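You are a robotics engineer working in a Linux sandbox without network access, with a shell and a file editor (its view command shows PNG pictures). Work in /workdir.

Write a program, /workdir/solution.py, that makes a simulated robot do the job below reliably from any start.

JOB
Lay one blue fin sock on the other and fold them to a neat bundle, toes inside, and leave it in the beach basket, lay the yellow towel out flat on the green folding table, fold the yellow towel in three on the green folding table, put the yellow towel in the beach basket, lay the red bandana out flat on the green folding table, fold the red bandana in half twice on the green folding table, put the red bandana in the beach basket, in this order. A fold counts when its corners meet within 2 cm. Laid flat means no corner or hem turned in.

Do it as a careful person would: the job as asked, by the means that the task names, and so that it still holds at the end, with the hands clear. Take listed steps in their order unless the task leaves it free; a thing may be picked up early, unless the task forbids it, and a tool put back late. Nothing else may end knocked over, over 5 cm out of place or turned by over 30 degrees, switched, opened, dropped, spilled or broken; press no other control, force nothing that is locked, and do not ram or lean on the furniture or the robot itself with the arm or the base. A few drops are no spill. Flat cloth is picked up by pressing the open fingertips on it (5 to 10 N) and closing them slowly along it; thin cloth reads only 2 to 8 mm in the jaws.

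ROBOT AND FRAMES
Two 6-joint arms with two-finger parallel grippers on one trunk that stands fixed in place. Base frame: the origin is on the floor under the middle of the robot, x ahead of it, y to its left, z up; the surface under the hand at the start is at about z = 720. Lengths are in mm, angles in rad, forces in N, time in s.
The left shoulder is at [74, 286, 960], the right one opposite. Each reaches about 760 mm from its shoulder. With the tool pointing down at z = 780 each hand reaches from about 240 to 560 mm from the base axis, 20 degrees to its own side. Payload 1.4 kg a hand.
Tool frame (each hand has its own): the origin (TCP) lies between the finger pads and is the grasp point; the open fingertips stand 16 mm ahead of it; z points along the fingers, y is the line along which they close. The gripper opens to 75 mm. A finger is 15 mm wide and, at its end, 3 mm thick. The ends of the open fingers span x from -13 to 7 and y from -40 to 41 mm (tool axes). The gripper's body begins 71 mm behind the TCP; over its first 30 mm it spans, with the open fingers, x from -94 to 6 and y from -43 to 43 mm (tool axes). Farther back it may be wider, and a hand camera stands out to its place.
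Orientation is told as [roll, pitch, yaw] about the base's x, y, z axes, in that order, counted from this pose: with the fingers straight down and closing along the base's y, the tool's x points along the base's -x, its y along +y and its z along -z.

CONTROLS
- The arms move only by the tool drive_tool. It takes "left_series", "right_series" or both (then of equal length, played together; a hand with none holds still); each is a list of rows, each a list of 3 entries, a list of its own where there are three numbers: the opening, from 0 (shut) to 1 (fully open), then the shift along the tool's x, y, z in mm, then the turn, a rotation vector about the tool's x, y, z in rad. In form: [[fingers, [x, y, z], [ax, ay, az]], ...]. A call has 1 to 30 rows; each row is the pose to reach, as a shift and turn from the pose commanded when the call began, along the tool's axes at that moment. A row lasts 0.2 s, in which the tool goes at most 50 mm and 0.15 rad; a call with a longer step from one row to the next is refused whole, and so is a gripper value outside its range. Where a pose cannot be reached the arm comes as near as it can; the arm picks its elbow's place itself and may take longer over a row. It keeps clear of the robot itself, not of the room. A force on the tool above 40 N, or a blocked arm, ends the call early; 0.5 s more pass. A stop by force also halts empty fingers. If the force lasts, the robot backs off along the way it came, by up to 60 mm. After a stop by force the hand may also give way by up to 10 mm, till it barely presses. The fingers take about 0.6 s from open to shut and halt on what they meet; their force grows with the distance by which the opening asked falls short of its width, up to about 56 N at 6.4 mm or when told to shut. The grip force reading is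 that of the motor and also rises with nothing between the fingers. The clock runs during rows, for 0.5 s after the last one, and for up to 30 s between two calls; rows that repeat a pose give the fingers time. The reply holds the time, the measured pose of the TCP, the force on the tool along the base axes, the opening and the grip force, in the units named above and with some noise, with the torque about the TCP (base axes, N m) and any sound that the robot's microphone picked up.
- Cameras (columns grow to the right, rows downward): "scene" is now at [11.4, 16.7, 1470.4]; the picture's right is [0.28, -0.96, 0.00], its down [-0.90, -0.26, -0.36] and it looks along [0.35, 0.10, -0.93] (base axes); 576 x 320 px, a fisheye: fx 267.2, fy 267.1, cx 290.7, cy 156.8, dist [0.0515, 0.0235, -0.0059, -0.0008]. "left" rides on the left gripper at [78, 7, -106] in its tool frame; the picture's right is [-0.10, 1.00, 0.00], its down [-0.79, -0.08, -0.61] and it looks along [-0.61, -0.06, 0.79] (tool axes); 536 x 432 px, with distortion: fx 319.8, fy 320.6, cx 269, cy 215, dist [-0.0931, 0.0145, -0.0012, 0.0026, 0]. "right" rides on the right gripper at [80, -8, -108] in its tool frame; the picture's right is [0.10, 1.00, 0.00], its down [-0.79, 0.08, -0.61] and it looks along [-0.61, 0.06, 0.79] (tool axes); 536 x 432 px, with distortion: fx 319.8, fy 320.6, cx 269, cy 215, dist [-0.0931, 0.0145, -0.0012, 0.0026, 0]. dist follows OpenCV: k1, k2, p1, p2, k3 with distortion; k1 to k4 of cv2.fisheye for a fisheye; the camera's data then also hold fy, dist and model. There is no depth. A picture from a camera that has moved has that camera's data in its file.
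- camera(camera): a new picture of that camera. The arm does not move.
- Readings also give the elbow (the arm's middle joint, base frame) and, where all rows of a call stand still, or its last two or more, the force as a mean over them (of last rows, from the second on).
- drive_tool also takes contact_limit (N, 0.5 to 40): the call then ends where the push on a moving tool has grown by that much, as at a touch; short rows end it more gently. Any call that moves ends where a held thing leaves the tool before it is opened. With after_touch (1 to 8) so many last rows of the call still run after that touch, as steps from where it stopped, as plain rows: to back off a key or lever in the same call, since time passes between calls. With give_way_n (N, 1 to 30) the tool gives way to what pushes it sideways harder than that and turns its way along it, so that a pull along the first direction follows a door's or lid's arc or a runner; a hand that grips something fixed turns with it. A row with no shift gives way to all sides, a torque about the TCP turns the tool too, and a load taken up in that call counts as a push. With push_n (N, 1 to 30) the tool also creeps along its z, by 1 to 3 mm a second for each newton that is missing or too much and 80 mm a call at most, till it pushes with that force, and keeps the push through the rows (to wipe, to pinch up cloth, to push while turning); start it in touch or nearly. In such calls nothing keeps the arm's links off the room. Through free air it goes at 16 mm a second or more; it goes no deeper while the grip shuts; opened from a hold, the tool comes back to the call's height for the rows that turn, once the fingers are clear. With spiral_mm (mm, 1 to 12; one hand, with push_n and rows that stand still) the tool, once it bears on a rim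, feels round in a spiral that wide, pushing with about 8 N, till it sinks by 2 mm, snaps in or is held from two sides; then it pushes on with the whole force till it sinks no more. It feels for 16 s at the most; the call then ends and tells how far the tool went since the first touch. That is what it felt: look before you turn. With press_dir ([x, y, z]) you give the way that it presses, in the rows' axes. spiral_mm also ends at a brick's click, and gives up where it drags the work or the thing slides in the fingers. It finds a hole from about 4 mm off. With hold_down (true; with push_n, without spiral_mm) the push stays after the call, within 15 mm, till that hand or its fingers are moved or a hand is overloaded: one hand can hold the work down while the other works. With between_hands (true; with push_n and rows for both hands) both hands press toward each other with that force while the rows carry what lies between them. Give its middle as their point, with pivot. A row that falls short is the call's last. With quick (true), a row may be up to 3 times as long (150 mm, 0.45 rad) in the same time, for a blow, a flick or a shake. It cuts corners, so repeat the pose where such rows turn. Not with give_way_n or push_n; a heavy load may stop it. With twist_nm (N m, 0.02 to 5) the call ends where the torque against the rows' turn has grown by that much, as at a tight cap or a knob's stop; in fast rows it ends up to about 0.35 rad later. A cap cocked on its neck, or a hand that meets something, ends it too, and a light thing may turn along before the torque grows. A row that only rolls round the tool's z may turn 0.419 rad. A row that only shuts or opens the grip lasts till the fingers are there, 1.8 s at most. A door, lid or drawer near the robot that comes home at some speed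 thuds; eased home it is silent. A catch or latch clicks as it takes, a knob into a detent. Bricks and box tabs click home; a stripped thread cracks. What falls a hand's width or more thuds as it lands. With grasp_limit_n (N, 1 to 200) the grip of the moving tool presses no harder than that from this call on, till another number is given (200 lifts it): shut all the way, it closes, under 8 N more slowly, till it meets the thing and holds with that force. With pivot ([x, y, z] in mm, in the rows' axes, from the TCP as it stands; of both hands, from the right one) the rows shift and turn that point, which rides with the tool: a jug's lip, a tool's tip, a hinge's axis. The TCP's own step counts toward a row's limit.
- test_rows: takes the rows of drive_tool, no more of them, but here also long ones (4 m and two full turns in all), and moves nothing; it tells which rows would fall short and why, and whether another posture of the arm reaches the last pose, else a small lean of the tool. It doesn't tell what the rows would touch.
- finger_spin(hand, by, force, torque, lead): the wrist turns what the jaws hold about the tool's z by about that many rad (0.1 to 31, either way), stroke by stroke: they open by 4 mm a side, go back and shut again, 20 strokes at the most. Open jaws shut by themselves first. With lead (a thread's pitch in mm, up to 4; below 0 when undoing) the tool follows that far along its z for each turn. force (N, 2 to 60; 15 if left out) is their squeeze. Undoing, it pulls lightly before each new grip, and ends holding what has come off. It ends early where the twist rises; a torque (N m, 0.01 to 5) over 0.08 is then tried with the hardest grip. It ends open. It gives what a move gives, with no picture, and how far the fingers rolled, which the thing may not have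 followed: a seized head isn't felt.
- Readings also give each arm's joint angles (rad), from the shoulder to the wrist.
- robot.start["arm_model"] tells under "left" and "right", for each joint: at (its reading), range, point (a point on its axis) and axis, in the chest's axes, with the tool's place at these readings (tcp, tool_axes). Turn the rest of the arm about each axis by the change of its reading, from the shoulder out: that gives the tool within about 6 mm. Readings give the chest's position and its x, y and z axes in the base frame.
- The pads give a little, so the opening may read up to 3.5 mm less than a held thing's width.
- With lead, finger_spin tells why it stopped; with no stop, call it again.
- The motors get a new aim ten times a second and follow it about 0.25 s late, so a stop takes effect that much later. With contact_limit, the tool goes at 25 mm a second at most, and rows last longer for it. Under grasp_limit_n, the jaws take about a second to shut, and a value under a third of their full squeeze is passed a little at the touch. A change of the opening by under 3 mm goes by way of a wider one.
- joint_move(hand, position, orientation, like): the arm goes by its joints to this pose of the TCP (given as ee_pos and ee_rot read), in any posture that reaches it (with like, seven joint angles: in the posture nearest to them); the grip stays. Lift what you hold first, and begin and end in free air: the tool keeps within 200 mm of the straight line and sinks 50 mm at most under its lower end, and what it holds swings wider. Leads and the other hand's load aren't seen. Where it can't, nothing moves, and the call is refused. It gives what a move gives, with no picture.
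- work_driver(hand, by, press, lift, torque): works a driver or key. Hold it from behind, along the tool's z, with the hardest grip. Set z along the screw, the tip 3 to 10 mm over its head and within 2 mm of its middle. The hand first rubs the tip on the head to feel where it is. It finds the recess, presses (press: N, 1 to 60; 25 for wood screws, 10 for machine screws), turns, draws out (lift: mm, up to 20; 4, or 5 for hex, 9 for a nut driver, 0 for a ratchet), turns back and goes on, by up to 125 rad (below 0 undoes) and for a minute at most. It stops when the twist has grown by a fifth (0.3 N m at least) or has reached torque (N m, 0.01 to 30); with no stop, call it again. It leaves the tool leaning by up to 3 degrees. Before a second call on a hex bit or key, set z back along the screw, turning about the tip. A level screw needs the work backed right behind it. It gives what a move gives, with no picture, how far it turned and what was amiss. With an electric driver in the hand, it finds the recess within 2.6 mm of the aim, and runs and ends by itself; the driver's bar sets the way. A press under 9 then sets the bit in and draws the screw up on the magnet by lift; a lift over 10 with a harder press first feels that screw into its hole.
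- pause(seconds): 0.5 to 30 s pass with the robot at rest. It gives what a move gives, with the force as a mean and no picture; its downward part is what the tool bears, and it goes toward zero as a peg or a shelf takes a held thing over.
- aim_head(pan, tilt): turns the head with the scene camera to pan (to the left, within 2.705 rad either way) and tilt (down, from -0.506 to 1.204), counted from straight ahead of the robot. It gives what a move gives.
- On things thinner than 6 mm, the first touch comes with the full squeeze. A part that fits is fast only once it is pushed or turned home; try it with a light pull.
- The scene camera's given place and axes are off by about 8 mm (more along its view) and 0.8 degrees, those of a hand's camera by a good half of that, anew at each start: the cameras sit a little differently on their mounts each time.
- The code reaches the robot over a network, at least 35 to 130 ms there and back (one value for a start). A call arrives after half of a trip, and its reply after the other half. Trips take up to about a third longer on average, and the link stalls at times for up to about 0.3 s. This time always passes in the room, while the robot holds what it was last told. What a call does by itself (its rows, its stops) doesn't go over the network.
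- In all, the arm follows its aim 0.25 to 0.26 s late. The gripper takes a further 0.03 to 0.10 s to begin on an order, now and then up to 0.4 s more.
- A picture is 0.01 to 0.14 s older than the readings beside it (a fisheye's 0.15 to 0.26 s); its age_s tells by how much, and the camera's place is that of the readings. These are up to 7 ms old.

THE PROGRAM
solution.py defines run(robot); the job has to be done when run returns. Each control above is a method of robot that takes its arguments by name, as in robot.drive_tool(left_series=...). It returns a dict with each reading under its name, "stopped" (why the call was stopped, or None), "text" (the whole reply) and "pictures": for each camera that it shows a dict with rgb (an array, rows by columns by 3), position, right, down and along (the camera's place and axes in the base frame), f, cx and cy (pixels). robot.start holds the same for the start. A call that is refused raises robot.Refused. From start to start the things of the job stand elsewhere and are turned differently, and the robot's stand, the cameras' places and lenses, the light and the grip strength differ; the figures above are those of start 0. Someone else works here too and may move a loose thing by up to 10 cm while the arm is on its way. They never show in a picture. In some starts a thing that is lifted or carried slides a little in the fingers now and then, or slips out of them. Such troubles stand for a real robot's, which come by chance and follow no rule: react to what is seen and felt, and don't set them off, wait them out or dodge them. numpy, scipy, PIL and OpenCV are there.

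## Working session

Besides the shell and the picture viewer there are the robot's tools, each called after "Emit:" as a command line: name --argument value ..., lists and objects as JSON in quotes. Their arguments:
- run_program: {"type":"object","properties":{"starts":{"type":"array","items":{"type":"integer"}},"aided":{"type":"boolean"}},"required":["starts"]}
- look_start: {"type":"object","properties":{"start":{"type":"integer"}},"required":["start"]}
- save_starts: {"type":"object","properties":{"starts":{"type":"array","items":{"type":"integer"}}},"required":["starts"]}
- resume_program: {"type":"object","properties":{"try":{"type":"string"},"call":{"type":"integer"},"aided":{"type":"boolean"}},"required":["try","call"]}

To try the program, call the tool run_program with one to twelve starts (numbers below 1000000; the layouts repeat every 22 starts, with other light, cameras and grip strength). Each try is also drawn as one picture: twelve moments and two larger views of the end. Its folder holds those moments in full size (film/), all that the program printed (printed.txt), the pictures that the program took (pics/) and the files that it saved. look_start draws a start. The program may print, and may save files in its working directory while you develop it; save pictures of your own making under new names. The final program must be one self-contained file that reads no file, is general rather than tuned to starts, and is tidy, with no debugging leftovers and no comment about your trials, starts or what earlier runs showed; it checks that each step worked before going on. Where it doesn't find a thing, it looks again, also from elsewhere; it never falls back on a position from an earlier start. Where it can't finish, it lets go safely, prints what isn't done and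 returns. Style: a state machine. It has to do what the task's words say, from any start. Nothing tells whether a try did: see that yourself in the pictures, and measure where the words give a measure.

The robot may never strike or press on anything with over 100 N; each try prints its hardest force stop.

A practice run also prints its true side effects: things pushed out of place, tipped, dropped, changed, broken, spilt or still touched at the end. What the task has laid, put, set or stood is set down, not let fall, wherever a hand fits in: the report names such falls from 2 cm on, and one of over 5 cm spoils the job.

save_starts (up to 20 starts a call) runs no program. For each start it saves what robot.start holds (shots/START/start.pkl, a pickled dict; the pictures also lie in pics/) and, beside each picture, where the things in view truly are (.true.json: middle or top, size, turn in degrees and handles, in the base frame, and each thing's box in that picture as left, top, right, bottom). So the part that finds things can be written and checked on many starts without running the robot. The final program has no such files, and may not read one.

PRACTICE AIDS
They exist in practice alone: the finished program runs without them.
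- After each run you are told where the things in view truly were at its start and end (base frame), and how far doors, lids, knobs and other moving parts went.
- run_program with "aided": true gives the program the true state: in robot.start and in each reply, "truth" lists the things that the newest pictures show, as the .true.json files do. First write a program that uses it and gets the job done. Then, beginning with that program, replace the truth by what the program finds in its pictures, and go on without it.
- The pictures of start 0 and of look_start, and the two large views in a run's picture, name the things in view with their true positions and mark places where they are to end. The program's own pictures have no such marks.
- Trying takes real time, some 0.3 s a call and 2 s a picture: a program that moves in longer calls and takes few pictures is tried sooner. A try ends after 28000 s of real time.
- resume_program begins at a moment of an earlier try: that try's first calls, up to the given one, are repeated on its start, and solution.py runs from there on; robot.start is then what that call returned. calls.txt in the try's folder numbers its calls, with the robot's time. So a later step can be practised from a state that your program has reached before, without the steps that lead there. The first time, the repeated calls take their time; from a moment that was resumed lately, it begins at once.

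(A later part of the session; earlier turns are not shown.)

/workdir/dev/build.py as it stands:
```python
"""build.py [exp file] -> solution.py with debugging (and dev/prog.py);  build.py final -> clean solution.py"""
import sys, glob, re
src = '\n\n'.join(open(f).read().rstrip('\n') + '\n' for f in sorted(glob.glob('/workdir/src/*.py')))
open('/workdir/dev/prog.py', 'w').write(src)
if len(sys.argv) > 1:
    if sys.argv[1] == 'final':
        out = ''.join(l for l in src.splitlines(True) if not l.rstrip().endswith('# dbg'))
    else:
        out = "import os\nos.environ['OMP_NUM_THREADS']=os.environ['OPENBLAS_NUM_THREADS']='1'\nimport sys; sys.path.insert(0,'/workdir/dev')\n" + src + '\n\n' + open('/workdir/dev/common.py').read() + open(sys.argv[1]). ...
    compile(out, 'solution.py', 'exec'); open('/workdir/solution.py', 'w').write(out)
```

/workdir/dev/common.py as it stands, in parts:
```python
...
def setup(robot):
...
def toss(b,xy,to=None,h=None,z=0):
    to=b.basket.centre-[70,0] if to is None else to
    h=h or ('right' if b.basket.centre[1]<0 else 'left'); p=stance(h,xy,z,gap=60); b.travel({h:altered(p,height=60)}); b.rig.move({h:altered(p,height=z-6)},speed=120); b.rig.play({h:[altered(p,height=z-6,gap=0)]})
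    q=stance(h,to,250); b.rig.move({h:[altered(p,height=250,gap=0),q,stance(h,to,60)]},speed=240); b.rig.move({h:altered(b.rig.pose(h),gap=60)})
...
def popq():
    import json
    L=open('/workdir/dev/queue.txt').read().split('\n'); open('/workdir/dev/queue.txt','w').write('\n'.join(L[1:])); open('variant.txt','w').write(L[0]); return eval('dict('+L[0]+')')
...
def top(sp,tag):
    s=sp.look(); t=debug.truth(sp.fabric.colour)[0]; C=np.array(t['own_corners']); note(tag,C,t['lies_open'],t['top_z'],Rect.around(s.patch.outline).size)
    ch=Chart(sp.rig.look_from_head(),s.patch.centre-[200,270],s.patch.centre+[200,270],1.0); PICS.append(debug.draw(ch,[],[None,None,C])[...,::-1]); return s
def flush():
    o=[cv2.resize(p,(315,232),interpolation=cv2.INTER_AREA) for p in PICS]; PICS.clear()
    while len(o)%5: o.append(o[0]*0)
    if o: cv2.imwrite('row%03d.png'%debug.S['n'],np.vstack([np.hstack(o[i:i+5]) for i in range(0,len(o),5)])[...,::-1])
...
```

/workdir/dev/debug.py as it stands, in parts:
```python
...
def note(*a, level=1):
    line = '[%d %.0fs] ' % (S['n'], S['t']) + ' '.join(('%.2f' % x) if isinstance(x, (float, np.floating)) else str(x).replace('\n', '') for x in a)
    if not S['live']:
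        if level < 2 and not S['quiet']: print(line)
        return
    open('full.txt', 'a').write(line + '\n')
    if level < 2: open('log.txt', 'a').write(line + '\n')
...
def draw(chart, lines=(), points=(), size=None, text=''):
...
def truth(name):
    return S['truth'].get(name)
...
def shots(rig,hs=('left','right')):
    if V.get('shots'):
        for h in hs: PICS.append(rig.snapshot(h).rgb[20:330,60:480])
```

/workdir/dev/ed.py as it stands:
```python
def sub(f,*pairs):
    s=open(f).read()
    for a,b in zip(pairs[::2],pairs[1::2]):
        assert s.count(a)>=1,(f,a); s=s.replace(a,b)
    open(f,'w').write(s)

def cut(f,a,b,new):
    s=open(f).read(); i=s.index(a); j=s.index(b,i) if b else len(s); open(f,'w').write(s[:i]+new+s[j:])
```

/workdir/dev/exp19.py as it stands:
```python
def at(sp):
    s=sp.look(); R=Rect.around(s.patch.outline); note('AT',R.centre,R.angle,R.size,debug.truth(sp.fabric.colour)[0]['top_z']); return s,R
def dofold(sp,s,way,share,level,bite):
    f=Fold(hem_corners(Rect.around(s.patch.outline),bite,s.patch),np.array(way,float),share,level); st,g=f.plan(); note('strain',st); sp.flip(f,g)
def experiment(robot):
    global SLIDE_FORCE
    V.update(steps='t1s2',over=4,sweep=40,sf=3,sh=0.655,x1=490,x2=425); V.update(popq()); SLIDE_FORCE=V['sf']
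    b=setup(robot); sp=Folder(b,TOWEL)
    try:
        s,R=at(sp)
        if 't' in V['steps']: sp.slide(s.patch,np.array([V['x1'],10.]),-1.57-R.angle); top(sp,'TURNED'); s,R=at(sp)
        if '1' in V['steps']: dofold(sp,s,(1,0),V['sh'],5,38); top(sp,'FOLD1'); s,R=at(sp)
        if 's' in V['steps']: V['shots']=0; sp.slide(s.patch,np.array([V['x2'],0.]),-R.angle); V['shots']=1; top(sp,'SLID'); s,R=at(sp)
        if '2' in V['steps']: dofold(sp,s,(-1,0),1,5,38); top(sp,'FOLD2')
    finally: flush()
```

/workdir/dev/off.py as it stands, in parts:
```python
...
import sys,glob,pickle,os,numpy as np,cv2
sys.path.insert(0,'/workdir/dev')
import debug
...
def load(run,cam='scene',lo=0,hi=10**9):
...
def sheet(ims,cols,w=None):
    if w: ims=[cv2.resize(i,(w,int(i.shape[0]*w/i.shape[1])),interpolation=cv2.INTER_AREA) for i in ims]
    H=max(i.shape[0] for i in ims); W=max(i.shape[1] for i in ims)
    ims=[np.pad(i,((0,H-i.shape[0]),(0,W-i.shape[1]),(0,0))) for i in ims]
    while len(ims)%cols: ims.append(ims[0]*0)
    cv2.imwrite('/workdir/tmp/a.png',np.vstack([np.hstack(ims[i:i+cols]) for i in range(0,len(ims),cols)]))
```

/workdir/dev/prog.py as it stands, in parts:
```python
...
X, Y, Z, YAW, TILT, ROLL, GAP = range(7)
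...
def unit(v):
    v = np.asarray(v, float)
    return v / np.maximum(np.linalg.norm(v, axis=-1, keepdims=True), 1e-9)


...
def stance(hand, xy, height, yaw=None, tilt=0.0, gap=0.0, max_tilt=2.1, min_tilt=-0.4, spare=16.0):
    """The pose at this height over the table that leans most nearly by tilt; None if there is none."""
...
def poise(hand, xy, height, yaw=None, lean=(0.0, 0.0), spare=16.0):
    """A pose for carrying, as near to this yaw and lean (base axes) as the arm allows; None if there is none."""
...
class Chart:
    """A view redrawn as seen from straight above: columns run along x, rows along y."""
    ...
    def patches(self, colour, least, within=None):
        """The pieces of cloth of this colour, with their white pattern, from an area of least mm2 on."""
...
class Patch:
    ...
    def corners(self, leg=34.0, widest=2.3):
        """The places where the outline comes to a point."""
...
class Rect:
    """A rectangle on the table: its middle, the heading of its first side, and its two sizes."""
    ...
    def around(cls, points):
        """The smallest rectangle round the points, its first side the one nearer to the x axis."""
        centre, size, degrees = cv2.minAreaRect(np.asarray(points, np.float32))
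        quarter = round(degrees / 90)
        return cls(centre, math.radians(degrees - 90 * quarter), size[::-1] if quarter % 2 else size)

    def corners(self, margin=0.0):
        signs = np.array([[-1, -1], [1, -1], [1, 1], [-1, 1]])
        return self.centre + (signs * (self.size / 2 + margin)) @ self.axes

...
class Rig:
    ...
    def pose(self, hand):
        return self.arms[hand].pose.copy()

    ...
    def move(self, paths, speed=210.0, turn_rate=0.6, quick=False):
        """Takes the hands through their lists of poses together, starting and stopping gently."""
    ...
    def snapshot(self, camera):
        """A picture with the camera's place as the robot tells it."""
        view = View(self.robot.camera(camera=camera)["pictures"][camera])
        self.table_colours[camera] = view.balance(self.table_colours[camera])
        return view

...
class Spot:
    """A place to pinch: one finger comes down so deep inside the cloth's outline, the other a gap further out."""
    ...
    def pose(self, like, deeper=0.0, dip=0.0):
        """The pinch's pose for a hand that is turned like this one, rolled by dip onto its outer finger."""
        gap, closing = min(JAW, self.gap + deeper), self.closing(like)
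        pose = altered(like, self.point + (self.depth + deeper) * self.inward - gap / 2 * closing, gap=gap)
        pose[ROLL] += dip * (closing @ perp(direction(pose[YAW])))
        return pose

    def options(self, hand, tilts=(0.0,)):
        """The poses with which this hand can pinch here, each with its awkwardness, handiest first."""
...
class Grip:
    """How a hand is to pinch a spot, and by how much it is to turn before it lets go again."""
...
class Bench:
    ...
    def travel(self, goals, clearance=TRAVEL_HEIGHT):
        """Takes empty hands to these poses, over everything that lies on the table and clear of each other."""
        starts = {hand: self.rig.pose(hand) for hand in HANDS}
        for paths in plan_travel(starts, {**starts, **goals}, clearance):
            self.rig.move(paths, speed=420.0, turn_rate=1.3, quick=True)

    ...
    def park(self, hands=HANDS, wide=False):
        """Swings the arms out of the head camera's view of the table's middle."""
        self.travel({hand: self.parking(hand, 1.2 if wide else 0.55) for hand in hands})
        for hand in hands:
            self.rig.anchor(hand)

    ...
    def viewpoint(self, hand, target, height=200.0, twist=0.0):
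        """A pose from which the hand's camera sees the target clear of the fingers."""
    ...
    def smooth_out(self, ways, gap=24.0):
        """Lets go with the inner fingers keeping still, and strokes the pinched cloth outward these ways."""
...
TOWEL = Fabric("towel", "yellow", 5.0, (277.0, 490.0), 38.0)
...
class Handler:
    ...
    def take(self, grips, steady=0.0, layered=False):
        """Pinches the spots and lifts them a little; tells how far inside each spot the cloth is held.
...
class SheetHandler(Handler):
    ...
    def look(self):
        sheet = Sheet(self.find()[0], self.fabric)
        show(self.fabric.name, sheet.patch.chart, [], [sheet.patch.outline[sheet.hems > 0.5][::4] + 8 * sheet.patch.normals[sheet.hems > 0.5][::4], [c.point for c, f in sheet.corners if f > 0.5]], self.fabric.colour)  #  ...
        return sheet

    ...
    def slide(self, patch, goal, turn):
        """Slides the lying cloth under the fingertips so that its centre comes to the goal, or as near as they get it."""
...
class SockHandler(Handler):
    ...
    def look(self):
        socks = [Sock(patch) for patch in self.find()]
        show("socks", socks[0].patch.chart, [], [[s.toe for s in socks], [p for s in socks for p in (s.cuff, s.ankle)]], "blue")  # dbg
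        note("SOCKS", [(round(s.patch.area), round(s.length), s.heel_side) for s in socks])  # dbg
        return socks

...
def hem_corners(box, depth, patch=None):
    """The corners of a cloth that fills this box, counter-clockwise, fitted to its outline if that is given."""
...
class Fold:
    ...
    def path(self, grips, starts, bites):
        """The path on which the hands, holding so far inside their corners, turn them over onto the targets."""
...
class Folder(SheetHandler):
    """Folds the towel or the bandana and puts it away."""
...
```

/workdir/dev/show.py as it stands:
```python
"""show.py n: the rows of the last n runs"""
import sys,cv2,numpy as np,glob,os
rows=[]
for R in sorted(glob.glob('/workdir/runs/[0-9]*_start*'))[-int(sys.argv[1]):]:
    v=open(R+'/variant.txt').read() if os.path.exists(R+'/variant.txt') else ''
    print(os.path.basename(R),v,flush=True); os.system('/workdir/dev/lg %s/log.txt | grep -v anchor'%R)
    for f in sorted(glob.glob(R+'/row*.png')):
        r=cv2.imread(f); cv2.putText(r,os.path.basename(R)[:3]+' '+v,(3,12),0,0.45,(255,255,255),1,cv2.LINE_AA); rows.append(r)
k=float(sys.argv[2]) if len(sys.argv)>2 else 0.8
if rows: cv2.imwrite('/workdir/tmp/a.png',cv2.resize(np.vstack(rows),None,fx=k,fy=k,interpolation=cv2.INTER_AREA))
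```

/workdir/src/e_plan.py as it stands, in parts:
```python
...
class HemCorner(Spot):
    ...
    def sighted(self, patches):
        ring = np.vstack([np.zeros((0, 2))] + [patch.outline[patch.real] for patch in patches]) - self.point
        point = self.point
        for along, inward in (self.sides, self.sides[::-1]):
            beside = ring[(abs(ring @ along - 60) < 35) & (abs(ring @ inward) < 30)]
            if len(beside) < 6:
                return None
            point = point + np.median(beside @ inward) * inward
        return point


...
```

Emit:
resume_program --try "021_start12" --call 105 --aided true

```text
start 12: the program ran to its end; ended at 275 s after 60 calls; force stops 0; side effects: none; picture: runs/050_start12/film.png
truly, at the start (base frame, mm): beach basket top [463.0, -470.0, 724.0], turned -88.0 degrees; blue fin sock middle [380.0, 26.0, 723.0], its own corners (two of the hem, then the upper outer ends) [[229.0, 134.0, 726.0], [343.0, -50.0, 722.0], [566.0, -33.0, 723.0], [556.0, 42.0, 726.0]], the middle of its top edge [359.0, 47.0, 722.0], 100% lying open; blue fin sock middle [375.0, -151.0, 723.0], its own corners (two of the hem, then the upper outer ends) [[254.0, -9.0, 726.0], [320.0, -215.0, 722.0], [541.0, -253.0, 723.0], [549.0, -178.0, 726.0]], the middle of its top edge [359.0, -125.0, 722.0], 100% lying open; yellow towel middle [382.0, 387.0, 742.0], its own corners [[326.0, 412.0, 723.0], [393.0, 515.0, 723.0], [462.0, 470.0, 731.0], [358.0, 228.0, 730.0]], 26% lying open; green folding table top [500.0, -40.0, 720.0], turned -90.0 degrees; red bandana middle [680.0, 348.0, 748.0], its own corners [[699.0, 359.0, 721.0], [570.0, 260.0, 721.0], [772.0, 355.0, 731.0], [747.0, 483.0, 721.0]],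 16% lying open
truly, at the end (base frame, mm): blue fin sock middle [390.0, -472.0, 764.0], its own corners (two of the hem, then the upper outer ends) [[416.0, -456.0, 739.0], [309.0, -477.0, 756.0], [445.0, -505.0, 744.0], [403.0, -509.0, 730.0]], the middle of its top edge [382.0, -438.0, 786.0], 36% lying open; yellow towel middle [418.0, 0.0, 725.0], its own corners [[418.0, 151.0, 728.0], [427.0, -129.0, 735.0], [611.0, -150.0, 728.0], [621.0, 142.0, 726.0]], 70% lying open; green folding table top [500.0, -40.0, 720.0], turned -90.0 degrees; red bandana middle [628.0, 458.0, 751.0], its own corners [[602.0, 431.0, 721.0], [553.0, 366.0, 721.0], [629.0, 410.0, 723.0], [667.0, 401.0, 721.0]], 14% lying open; beach basket middle [463.0, -470.0, 740.0], turned -88.0 degrees
```

```bash
cd /workdir && python3 dev/show.py 1 0.9
```

```text
050_start12 sf=5
[6 207s] AT [453.83 -4.53] -0.03 [310.44 509.47] 729.00
[6 207s] slide [453.56 -6.2 ] [490 10] -1.54 1.00 1.00 [[458 142 638 11] [458 -218 278 -1]]
[12 218s] lag [[6 9 8] [-1 -11 -0]]
[18 224s] TURNED [[227 121 723] [275 -162 726] [763 -70 727] [667 208 726]] 0.95 740.00 [509.42 307.94]
[22 226s] AT [492.37 19.35] 0.18 [509.77 307.8 ] 740.00
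[22 226s] strain 0.38
[29 236s] PINCH towel 0.00 0.04 [[226 111] 0.26 0.6 3.7 2.3 #0:12 [275 -153] 0.26 0.5 1.8 1.8 #1:11]
[31 244s] arrived [2.5 [0 -6 6] [-0.6 0.6 0 ] 1.7 [0 1 2] [0.97 0.5  -0 ]]
[41 252s] FOLD1 [[510 168 729] [576 -96 735] [757 -77 728] [671 207 726]] 0.66 740.00 [347.73 308.7 ]
[45 255s] AT [566.09 30.95] 0.19 [347.78 308.8 ] 740.00
[45 255s] slide [561.98 25.02] [425 0] -0.19 1.00 1.00 [[422 85 299 85] [454 -83 299 -86]]
[49 263s] lag [[23 -6 5] [16 5 1]]
[54 270s] SLID [[418 151 728] [427 -129 735] [611 -150 728] [621 142 726]] 0.70 740.00 [351.85 312.33]
[58 272s] AT [447.86 0.32] -0.04 [351.61 312.28] 740.00
[58 272s] strain 0.53
[60 275s] fg | | File "solution.py" line 1909 in flip | bites = self.takegrips V["steady"] fold.level > self.fabric.thickness | File "solution.py" line 1484 in take | spots = {hand: self.closerhand spot for hand spot in spots.items} | | File "solution.py" line
[60 275s] real 178.12
```

View /workdir/tmp/a.png

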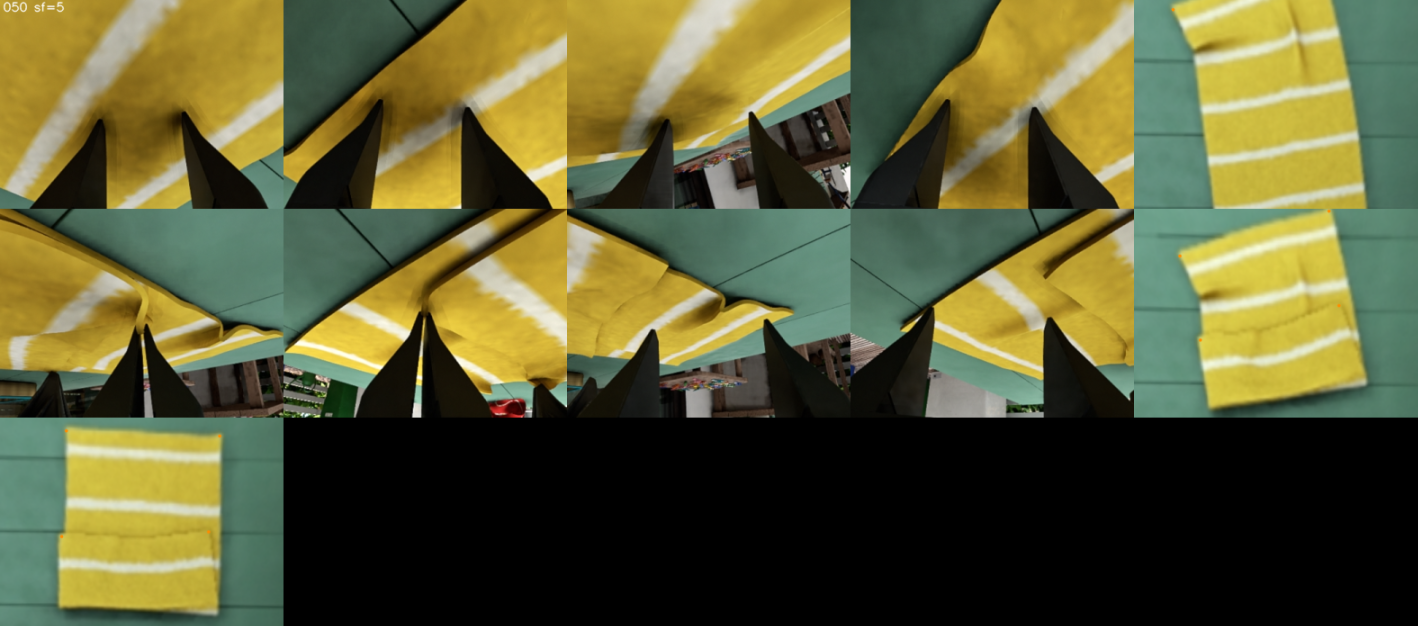

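```bash
cd /workdir && tail -2 runs/050_start12/log.txt | cut -c300-; ls runs/050_start12/pics | tail -3; python3 - <<'E'
import sys,time; sys.path.insert(0,'/workdir/dev')
from off import *
ims=[]
for n,v,b,T in load('/workdir/runs/050_start12','leftright',59,70):
    xy=np.array([621.,142]); c=Chart(v,xy-150,xy+150,1.0); P=c.patches('yellow',600)
    ims+=[v.rgb[...,::-1],debug.draw(c,[],[p.outline[p.real][::3] for p in P])]
sheet(ims,2,400)
E
```

```text
aise Setback(f"the {self.fabric.name} is not where it was seen") | <run_path>.Setback: the towel is not where it was seen | 

193_scene.png
195_left.json
195_left.png
```

View /workdir/tmp/a.png

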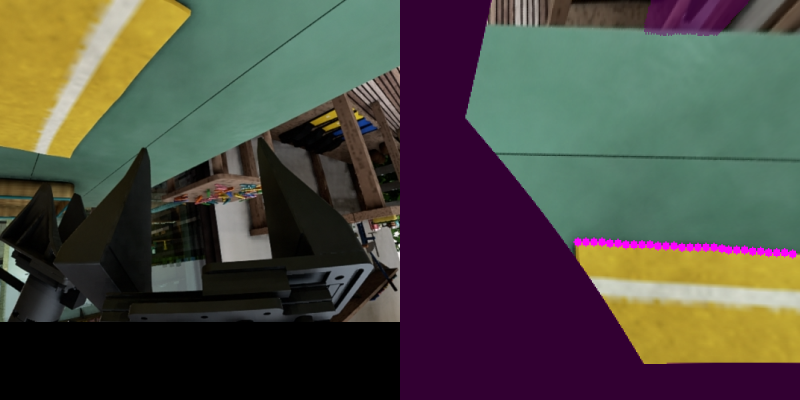

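```bash
cd /workdir && python3 - <<'E'
import sys; sys.path.insert(0,'dev')
from ed import *
sub('src/e_plan.py','''        point = self.point
        for along, inward in (self.sides, self.sides[::-1]):
            beside = ring[(abs(ring @ along - 60) < 35) & (abs(ring @ inward) < 30)]
            if len(beside) < 6:
                return None
            point = point + np.median(beside @ inward) * inward
        return point
''','''        shifts = []
        for along, inward in (self.sides, self.sides[::-1]):
            beside = ring[(abs(ring @ along - 60) < 40) & (abs(ring @ inward) < np.minimum(30, ring @ along - 5))]
            if len(beside) >= 6:
                shifts.append(np.median(beside @ inward) * inward)
        return self.point + sum(shifts) if shifts else None
''')
E
python3 dev/build.py dev/exp19.py; printf "sf=5,steps='2'\n" > dev/queue.txt
```

```text
(no output)
```

Emit:
resume_program --try "050_start12" --call 159 --aided true

```text
start 12: the program ran to its end; ended at 302 s after 26 calls; force stops 0; side effects: none; picture: runs/051_start12/film.png
truly, at the start (base frame, mm): beach basket top [463.0, -470.0, 724.0], turned -88.0 degrees; blue fin sock middle [380.0, 26.0, 723.0], its own corners (two of the hem, then the upper outer ends) [[229.0, 134.0, 726.0], [343.0, -50.0, 722.0], [566.0, -33.0, 723.0], [556.0, 42.0, 726.0]], the middle of its top edge [359.0, 47.0, 722.0], 100% lying open; blue fin sock middle [375.0, -151.0, 723.0], its own corners (two of the hem, then the upper outer ends) [[254.0, -9.0, 726.0], [320.0, -215.0, 722.0], [541.0, -253.0, 723.0], [549.0, -178.0, 726.0]], the middle of its top edge [359.0, -125.0, 722.0], 100% lying open; yellow towel middle [382.0, 387.0, 742.0], its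 own corners [[326.0, 412.0, 723.0], [393.0, 515.0, 723.0], [462.0, 470.0, 731.0], [358.0, 228.0, 730.0]], 26% lying open; green folding table top [500.0, -40.0, 720.0], turned -90.0 degrees; red bandana middle [680.0, 348.0, 748.0], its own corners [[699.0, 359.0, 721.0], [570.0, 260.0, 721.0], [772.0, 355.0, 731.0], [747.0, 483.0, 721.0]], 16% lying open
truly, at the end (base frame, mm): beach basket top [463.0, -470.0, 724.0], turned -88.0 degrees; blue fin sock middle [391.0, -467.0, 737.0], its own corners (two of the hem, then the upper outer ends) [[412.0, -459.0, 726.0], [317.0, -483.0, 737.0], [420.0, -490.0, 725.0], [412.0, -511.0, 726.0]], the middle of its top edge [392.0, -444.0, 746.0], 34% lying open; blue fin sock middle [390.0, -472.0, 764.0], its own corners (two of the hem, then the upper outer ends) [[416.0, -456.0, 739.0], [309.0, -477.0, 756.0], [445.0, -505.0, 744.0], [403.0, -509.0, 730.0]], the middle of its top edge [382.0, -438.0, 786.0], 36% lying open; yellow towel middle [352.0, 3.0, 729.0], its own corners [[407.0, 155.0, 728.0], [422.0, -132.0, 735.0], [277.0, -140.0, 743.0], [278.0, 151.0, 752.0]], 35% lying open; green folding table top [500.0, -40.0, 720.0], turned -90.0 degrees; red bandana middle [628.0, 458.0, 751.0], its own corners [[602.0, 431.0, 721.0], [553.0, 366.0, 721.0], [629.0, 410.0, 723.0], [667.0, 401.0, 721.0]], 14% lying open; beach basket middle [463.0, -470.0, 740.0], turned -88.0 degrees
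```

```bash
cd /workdir && python3 dev/show.py 1 0.9
```

```text
051_start12 sf=5,steps='2'
[6 274s] AT [447.25 0.61] -0.04 [350.45 311.31] 740.00
[6 274s] strain 0.53
[13 284s] PINCH towel 0.00 0.04 [[614 127] 0.0 0.5 3.8 3.8 #3:4 [606 -138] 0.0 0.5 4.0 2.5 #2:8]
[14 291s] arrived [3.8 [11 -5 5] [-2.39 0.47 0.16] 2.2 [6 4 3] [2.32 0.5  -0 ]]
[24 301s] FOLD2 [[407 155 728] [422 -132 735] [277 -140 743] [278 151 752]] 0.35 752.00 [179.98 318.97]
[26 302s] real 237.74
```

View /workdir/tmp/a.png

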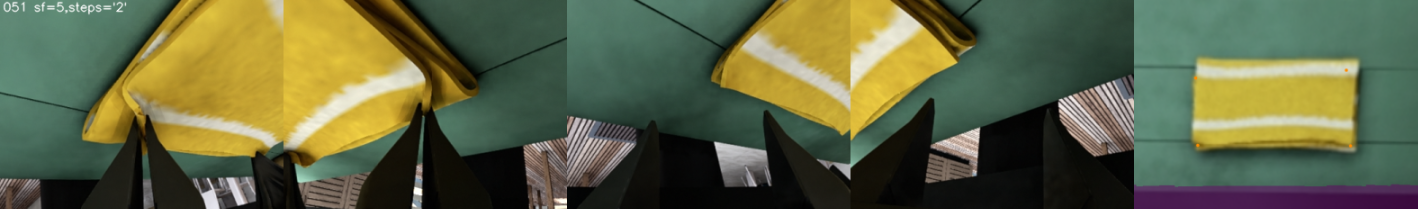

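```bash
cd /workdir && cat > dev/exp20.py <<'E'
def experiment(robot):
    V.update(bite=45,z=230,dip=0.08,st=0.5,sweep=12); V.update(popq())
    global PINCH_TRIES
    PINCH_TRIES=((0,V['dip']),(5,0.1))
    b=setup(robot); rig=b.rig; sp=Folder(b,TOWEL); h='right'
    try:
        s=sp.look(); R=Rect.around(s.patch.outline)
        spot=Spot(R.centre+R.size[0]/2*R.axes[0],-R.axes[0],V['bite'],0.1)
        g=max((Grip(h,spot,p,c) for c,p in spot.options(h)),key=lambda g:g.pose[YAW]); note(g.pose)
        b.travel({'left':stance('left',(430,290),70,-1.57,0.6,75)})
        sp.take({h:g},V['st']); p=rig.pose(h)
        def go(marks): rig.move({h:[poise(h,np.array([x,y],float),z,p[YAW]+math.radians(t)) for x,y,z,t in marks]},speed=110)
        def see(): PICS.append(rig.snapshot('left').rgb[:310,60:480]); PICS.append(rig.snapshot('scene').rgb[40:220,270:510]); note(rig.arms[h].width,corners('yellow'))
        z=V['z']; go([(420,0,50,0),(400,0,110,0)]); see(); go([(360,0,z,0)]); see()
        go([(463,-200,z+30,-90),(463,-400,z+30,-90)]); see()
        go([(463,-420,z-40,-90),(463,-470,110,-90),(463,-520,50,-90),(463,-550,20,-90)]); b.smooth_out({h:unit([0,-1])}); shots(rig,[h]); b.park(wide=True)
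        PICS.append(rig.snapshot('scene').rgb[60:180,370:530]); t=debug.truth('yellow')[0]; note('IN',t['own_corners'],t['lies_open'],t['top_z']); b.travel({h:b.viewpoint(h,np.array([480.,-460]),300)}); shots(rig,[h])
    finally: flush()
E
python3 dev/build.py dev/exp20.py; printf "z=230\n" > dev/queue.txt
```

```text
(no output)
```

Emit:
resume_program --try "051_start12" --call 185 --aided true

```text
start 12: the program ran to its end; ended at 341 s after 31 calls; force stops 0; side effects: none; picture: runs/052_start12/film.png
truly, at the start (base frame, mm): beach basket top [463.0, -470.0, 724.0], turned -88.0 degrees; blue fin sock middle [380.0, 26.0, 723.0], its own corners (two of the hem, then the upper outer ends) [[229.0, 134.0, 726.0], [343.0, -50.0, 722.0], [566.0, -33.0, 723.0], [556.0, 42.0, 726.0]], the middle of its top edge [359.0, 47.0, 722.0], 100% lying open; blue fin sock middle [375.0, -151.0, 723.0], its own corners (two of the hem, then the upper outer ends) [[254.0, -9.0, 726.0], [320.0, -215.0, 722.0], [541.0, -253.0, 723.0], [549.0, -178.0, 726.0]], the middle of its top edge [359.0, -125.0, 722.0], 100% lying open; yellow towel middle [382.0, 387.0, 742.0], its own corners [[326.0, 412.0, 723.0], [393.0, 515.0, 723.0], [462.0, 470.0, 731.0], [358.0, 228.0, 730.0]], 26% lying open; green folding table top [500.0, -40.0, 720.0], turned -90.0 degrees; red bandana middle [680.0, 348.0, 748.0], its own corners [[699.0, 359.0, 721.0], [570.0, 260.0, 721.0], [772.0, 355.0, 731.0], [747.0, 483.0, 721.0]], 16% lying open
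truly, at the end (base frame, mm): blue fin sock middle [390.0, -467.0, 734.0], its own corners (two of the hem, then the upper outer ends) [[412.0, -459.0, 725.0], [316.0, -484.0, 733.0], [420.0, -490.0, 725.0], [412.0, -511.0, 725.0]], the middle of its top edge [391.0, -445.0, 743.0], 34% lying open; blue fin sock middle [388.0, -475.0, 754.0], its own corners (two of the hem, then the upper outer ends) [[416.0, -459.0, 735.0], [308.0, -475.0, 752.0], [442.0, -509.0, 733.0], [403.0, -509.0, 728.0]], the middle of its top edge [385.0, -437.0, 776.0], 37% lying open; yellow towel middle [479.0, -481.0, 757.0], its own corners [[527.0, -495.0, 727.0], [464.0, -497.0, 809.0], [447.0, -402.0, 757.0], [567.0, -395.0, 746.0]], 20% lying open; green folding table top [500.0, -40.0, 720.0], turned -90.0 degrees; red bandana middle [628.0, 458.0, 751.0], its own corners [[602.0, 431.0, 721.0], [553.0, 366.0, 721.0], [629.0, 410.0, 723.0], [667.0, 401.0, 721.0]], 14% lying open; beach basket middle [463.0, -470.0, 740.0], turned -88.0 degrees
```

```bash
cd /workdir && python3 dev/show.py 1 0.9
```

```text
052_start12 z=230
[6 307s] [429.49 3.53 720 1.56 0 0 57 ]
[13 319s] PINCH towel 0 0.08 [[415 5] 0.0 0.0 7.2 7.1 #1:133]
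[16 321s] 6.30 [[443 128 745] [470 -94 779] [356 -141 740] [324 126 752]]
[19 323s] 6.30 [[453 71 856] [357 -85 868] [399 -64 786] [359 88 777]]
[22 328s] 5.60 [[521 -474 893] [392 -361 901] [421 -425 810] [560 -380 820]]
[29 339s] IN [[527.0 -495.0 727.0] [464.0 -497.0 809.0] [447.0 -402.0 757.0] [567.0 -395.0 746.0]] 0.20 826.00
[31 341s] real 188.00
```

View /workdir/tmp/a.png

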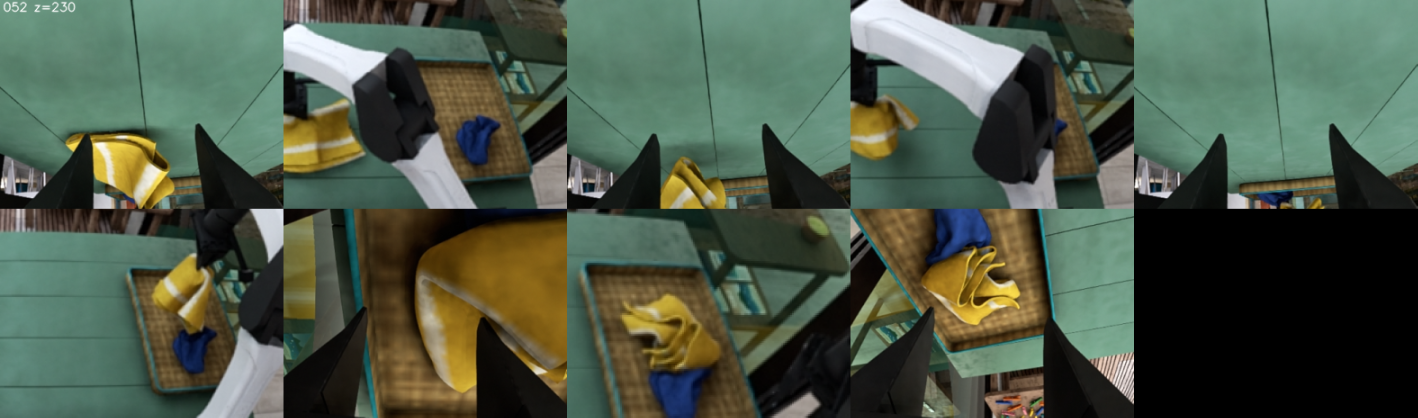

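```bash
cd /workdir && cat > dev/exp20.py <<'E'
def experiment(robot):
    V.update(bite=45,z=100,dip=0.08,st=0.5,sweep=12,steps='tsd',iron=0); V.update(popq())
    global PINCH_TRIES
    PINCH_TRIES=((0,V['dip']),(5,0.1))
    b=setup(robot); rig=b.rig; sp=Folder(b,TOWEL); h='right'
    try:
        if 't' in V['steps']: toss(b,(395,-475),(590,-570),z=6)
        s=sp.look(); R=Rect.around(s.patch.outline)
        if 's' in V['steps']: sp.slide(s.patch,np.array([530.,0]),-0.6-R.angle); s=top(sp,'SLID'); R=Rect.around(s.patch.outline)
        c=min(hem_corners(R,V['bite'],s.patch),key=lambda c:c.point[1])
        g=max((Grip(h,c,p,k) for k,p in c.options(h)),key=lambda g:g.pose[YAW]-5*g.cost); note(g.pose)
        sp.take({h:g},V['st']); p=rig.pose(h)
        def go(marks): rig.move({h:[poise(h,np.array([x,y],float),z,p[YAW]+math.radians(t)) for x,y,z,t in marks]},speed=100)
        def see(): shots(rig,[h]); PICS.append(rig.snapshot('scene').rgb[40:220,270:510]); note(rig.arms[h].width,corners('yellow'))
        z=V['z']; go([(540,-190,25,0),(545,-245,z,0),(545,-330,z,0)]); see(); go([(535,-420,z-20,-10),(500,-490,60,-25)]); see()
        go([(430,-530,40,-45),(320,-535,18,-60)]); b.smooth_out({h:unit([-1,-1])}); shots(rig,[h]); b.park(wide=True)
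        PICS.append(rig.snapshot('scene').rgb[60:180,370:530]); t=debug.truth('yellow')[0]; note('IN',t['own_corners'],t['lies_open'],t['top_z']); b.travel({h:b.viewpoint(h,np.array([480.,-460]),300)}); shots(rig,[h])
    finally: flush()
E
python3 dev/build.py dev/exp20.py; printf "z=100\n" > dev/queue.txt
```

```text
(no output)
```

Emit:
resume_program --try "051_start12" --call 185 --aided true

```text
start 12: the program ran to its end; ended at 366 s after 47 calls; force stops 0; side effects: none; picture: runs/053_start12/film.png
truly, at the start (base frame, mm): beach basket top [463.0, -470.0, 724.0], turned -88.0 degrees; blue fin sock middle [380.0, 26.0, 723.0], its own corners (two of the hem, then the upper outer ends) [[229.0, 134.0, 726.0], [343.0, -50.0, 722.0], [566.0, -33.0, 723.0], [556.0, 42.0, 726.0]], the middle of its top edge [359.0, 47.0, 722.0], 100% lying open; blue fin sock middle [375.0, -151.0, 723.0], its own corners (two of the hem, then the upper outer ends) [[254.0, -9.0, 726.0], [320.0, -215.0, 722.0], [541.0, -253.0, 723.0], [549.0, -178.0, 726.0]], the middle of its top edge [359.0, -125.0, 722.0], 100% lying open; yellow towel middle [382.0, 387.0, 742.0], its own corners [[326.0, 412.0, 723.0], [393.0, 515.0, 723.0], [462.0, 470.0, 731.0], [358.0, 228.0, 730.0]], 26% lying open; green folding table top [500.0, -40.0, 720.0], turned -90.0 degrees; red bandana middle [680.0, 348.0, 748.0], its own corners [[699.0, 359.0, 721.0], [570.0, 260.0, 721.0], [772.0, 355.0, 731.0], [747.0, 483.0, 721.0]], 16% lying open
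truly, at the end (base frame, mm): beach basket top [463.0, -470.0, 724.0], turned -88.0 degrees; blue fin sock middle [601.0, -559.0, 740.0], its own corners (two of the hem, then the upper outer ends) [[629.0, -555.0, 735.0], [532.0, -583.0, 727.0], [653.0, -547.0, 726.0], [636.0, -583.0, 726.0]], the middle of its top edge [597.0, -539.0, 745.0], 31% lying open; blue fin sock middle [589.0, -562.0, 767.0], its own corners (two of the hem, then the upper outer ends) [[624.0, -548.0, 760.0], [522.0, -576.0, 735.0], [652.0, -592.0, 761.0], [619.0, -602.0, 737.0]], the middle of its top edge [567.0, -520.0, 792.0], 34% lying open; yellow towel middle [457.0, -442.0, 736.0], its own corners [[611.0, -460.0, 732.0], [331.0, -524.0, 733.0], [346.0, -391.0, 727.0], [574.0, -348.0, 753.0]], 32% lying open; green folding table top [500.0, -40.0, 720.0], turned -90.0 degrees; red bandana middle [628.0, 458.0, 751.0], its own corners [[602.0, 431.0, 721.0], [553.0, 366.0, 721.0], [629.0, 410.0, 723.0], [667.0, 401.0, 721.0]], 14% lying open; beach basket middle [463.0, -470.0, 740.0], turned -88.0 degrees
truly, parts that move: middle sliding door slides from 0 (shut) to 950 (open) mm: 950 at the start, 950 to 950 on the way, 950 at the end; inner sliding door slides from 0 (shut) to 1900 (open) mm: 1900 at the start, 1900 to 1900 on the way, 1900 at the end
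```

```bash
cd /workdir && python3 dev/show.py 1 0.9
```

```text
053_start12 z=100
[12 326s] slide [356.54 3.41] [530 0] -0.59 1.00 1.00 [[401 111 627 65] [385 -73 511 -79]]
[18 335s] lag [[-6 -4 4] [-16 3 8]]
[24 340s] SLID [[653 95 728] [496 -143 735] [371 -67 744] [548 166 752]] 0.36 752.00 [180.65 325.29]
[26 342s] [496.3 -157.8 720 0.14 0 0 57 ]
[32 350s] PINCH towel 0 0.08 [[494 -156] 0.0 0.0 7.7 7.1 #1:4]
[35 354s] 7.00 [[669 -88 728] [546 -322 813] [430 -308 748] [550 -45 752]]
[38 357s] 7.10 [[683 -267 729] [505 -476 776] [407 -402 727] [581 -199 749]]
[45 365s] IN [[611.0 -460.0 732.0] [331.0 -524.0 733.0] [346.0 -391.0 727.0] [574.0 -348.0 753.0]] 0.32 768.00
[47 366s] real 185.99
```

View /workdir/tmp/a.png

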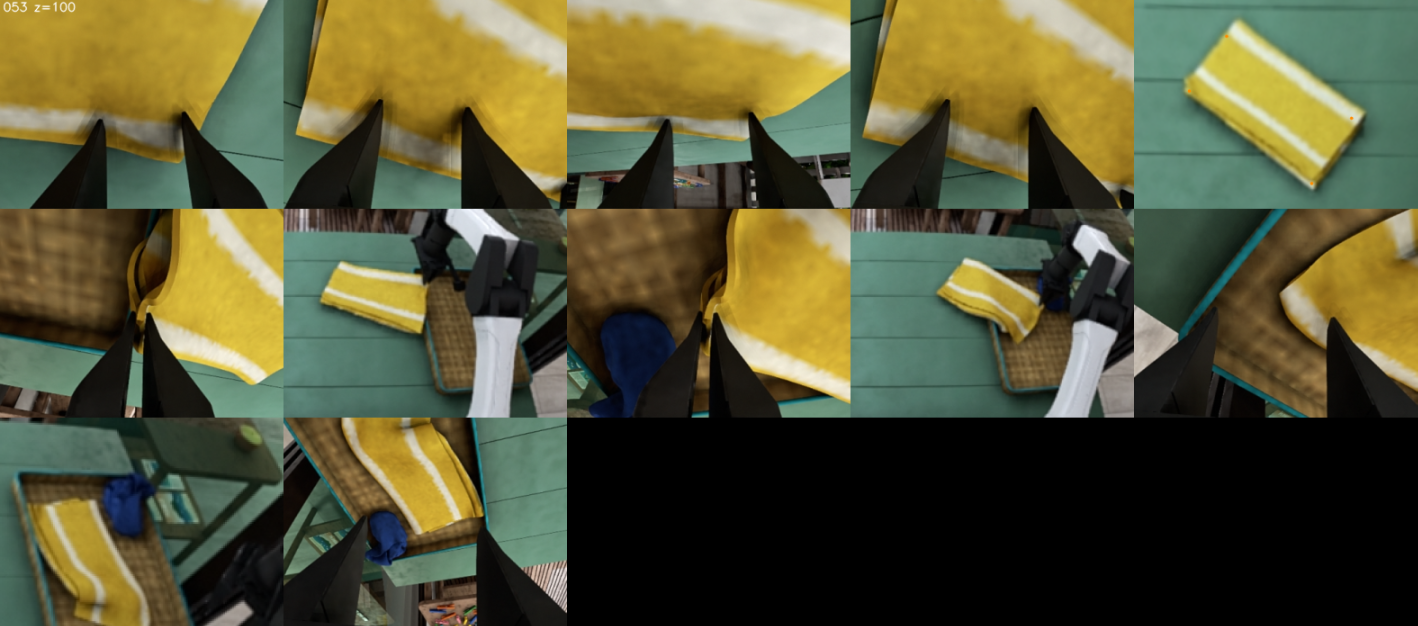

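```bash
cd /workdir && cat dev/exp5.py dev/exp4.py | head -60; ls runs | grep -E "^0(0[5-9]|1[0-2])" | tr '\n' ' '; python3 - <<'E'
import sys,pickle,cv2,numpy as np,json
sys.path.insert(0,'/workdir/dev')
ims=[cv2.imread(f'/workdir/shots/{s}/pics/000_scene.png') for s in (0,1,3,4,5,7)]
from off import sheet
sheet(ims,3,480)
E
```

```text
def experiment(robot):
    rig=Rig(robot); b=Bench(rig); b.park(); rng=np.random.default_rng(START); out=[]
    def rp(h,xy,z):
        for _ in range(50):
            p=np.array([*xy,720+z,outward(h,xy)+rng.uniform(-1.8,1.8),rng.choice([0,0,0.4,rng.uniform(-0.4,0.62)]),0,rng.choice([0,40,70])])
            if z>200: g=p[GAP]; p=poise(h,xy,z,p); p=None if p is None else altered(p,gap=g)
            if p is not None and within_reach(h,p): return p
    for it in range(700):
        if len(out)>=260: break
        if it%3:
            c=np.array([rng.uniform(280,560),rng.uniform(-150,150)]); a=np.pi/2+rng.uniform(-1.7,1.7)*rng.choice([0,1,1]); z=rng.choice([20,20,20,300,500])
            P={h:rp(h,c+SIDE[h]*80*direction(a),z) for h in HANDS}
            if any(p is None for p in P.values()): continue
            R={h:[altered(P[h],c+SIDE[h]*d*direction(a)) for d in np.linspace(160,20,29)] for h in HANDS}
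        else:
            h=HANDS[it%2]; y=SIDE[h]*rng.uniform(-150,500); p=rp(h,(300,y),rng.choice([5,5,70,150]))
            if p is None: continue
            R={h:[altered(p,(x,y)) for x in np.linspace(310,170,29)]}
        try: r=robot.r.test_rows(**{h+'_series':[rig.arms[h].row_for(p) for p in R[h]] for h in R})
        except robot.Refused as e: note(e); continue
        out.append((R,r['text']))
    pickle.dump(out,open('coll.pkl','wb'))
def experiment(robot):
    b=setup(robot); rig=b.rig; h='left'; arm=rig.arms[h]
    inward=unit([-1,-1]); c=np.array([658.,207])
    p=stance(h,c+130*inward,1,gap=70.); b.travel({h:altered(p,height=30)})
    rig.move({h:[pressing(h,p,5),pressing(h,altered(p,p[:2]+[-40,0]),5),altered(p,p[:2]+[-40,0],50)]},speed=80); rig.snapshot(h)
    for i,(din,mode) in enumerate(((32,'open'),(32,'press'),(28,'open'),(28,'press'),(32,'brush'),(32,'lean'),(28,'lean'),(32,'brush'))):
        c=corners('red')[0,:2]; dout=-10
        sp=Spot(c,inward,(din+dout)/2,din-dout,0.1); p=sp.options(h)[0][1]
        rig.move({h:altered(p,height=60,gap=70)})
        ch=b.close_look(h,c); k=min([k for P in ch.patches('red',600) for k in P.corners()],key=lambda k:dist(k.point,c),default=None)
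        if k is not None and dist(k.point,c)<40:
            note('seen',k.point-c,k.inward,k.angle,k.blunt); inward=k.inward; c=k.point
            sp=Spot(c,inward,(din+dout)/2,din-dout,0.1); p=sp.options(h)[0][1]
        p=b.settle({h:altered(p,height=10)},tolerance=1.5)[h]; p=altered(p,height=1); q=pressing(h,p,6)
        rig.move({h:[p,q]},speed=50)
        try: rig.play({h:[altered(q,gap=s*sp.gap) for s in(0.7,0.4,0.15,0)]})
        except Setback: rig.play({h:[altered(q,gap=0)]})
        w=arm.width
        tgt,new=(np.array([370.,270]),unit([1,-1])) if c[0]>500 else (np.array([615.,205]),unit([-1,-1]))
        if w<0.4: note('MISS',din); b.release([h]); rig.snapshot(h); rig.snapshot(h); continue
        turn=wrap(heading(-new)-heading(inward)); st=tgt+12*new-p[:2]; lean=0.6*(mode=='lean')*new
        rig.move({h:[poise(h,p[:2]+s*st,6+8*(mode=='lean')+r*dist(st,0),p[YAW]+s*turn,(1-s)*lean_of(p)+s*lean) for s,r in FOLD_ARC]},speed=130)
        rig.snapshot(h); k=corners('red')[0]-arm.tip(); note('TEST',din,mode,w,arm.width,'corner-tip',k[:2]@new,k[:2]@perp(new),k[2],arm.tip()[2]-720)
        p=rig.pose(h); t=arm.tip()
        if mode=='press':
            q=pressing(h,altered(p,height=1),3); rig.move({h:[q,altered(q,gap=50),altered(p,height=50,gap=50)]},speed=70)
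        else: b.release([h],away={h:-35*new*(mode in('brush','lean'))})
        rig.snapshot(h); k=corners('red')[0]-t; note('   after',k[:2]@new,k[:2]@perp(new),corners('red')[0,2]-720); inward=new
005_start10 005_start11 005_start12 005_start6 006_start11 006_start12 006_start14 006_start6 007_start10 007_start11 007_start14 007_start20 007_start4 007_start6 008_start10 008_start11 008_start14 008_start20 008_start4 008_start6 009_start20 010_start20 011_start10 011_start11 012_start0 012_start1 012_start10 012_start11 012_start12 012_start14 012_start18 012_start20 012_start3 012_start4 012_start5 012_start6 
```

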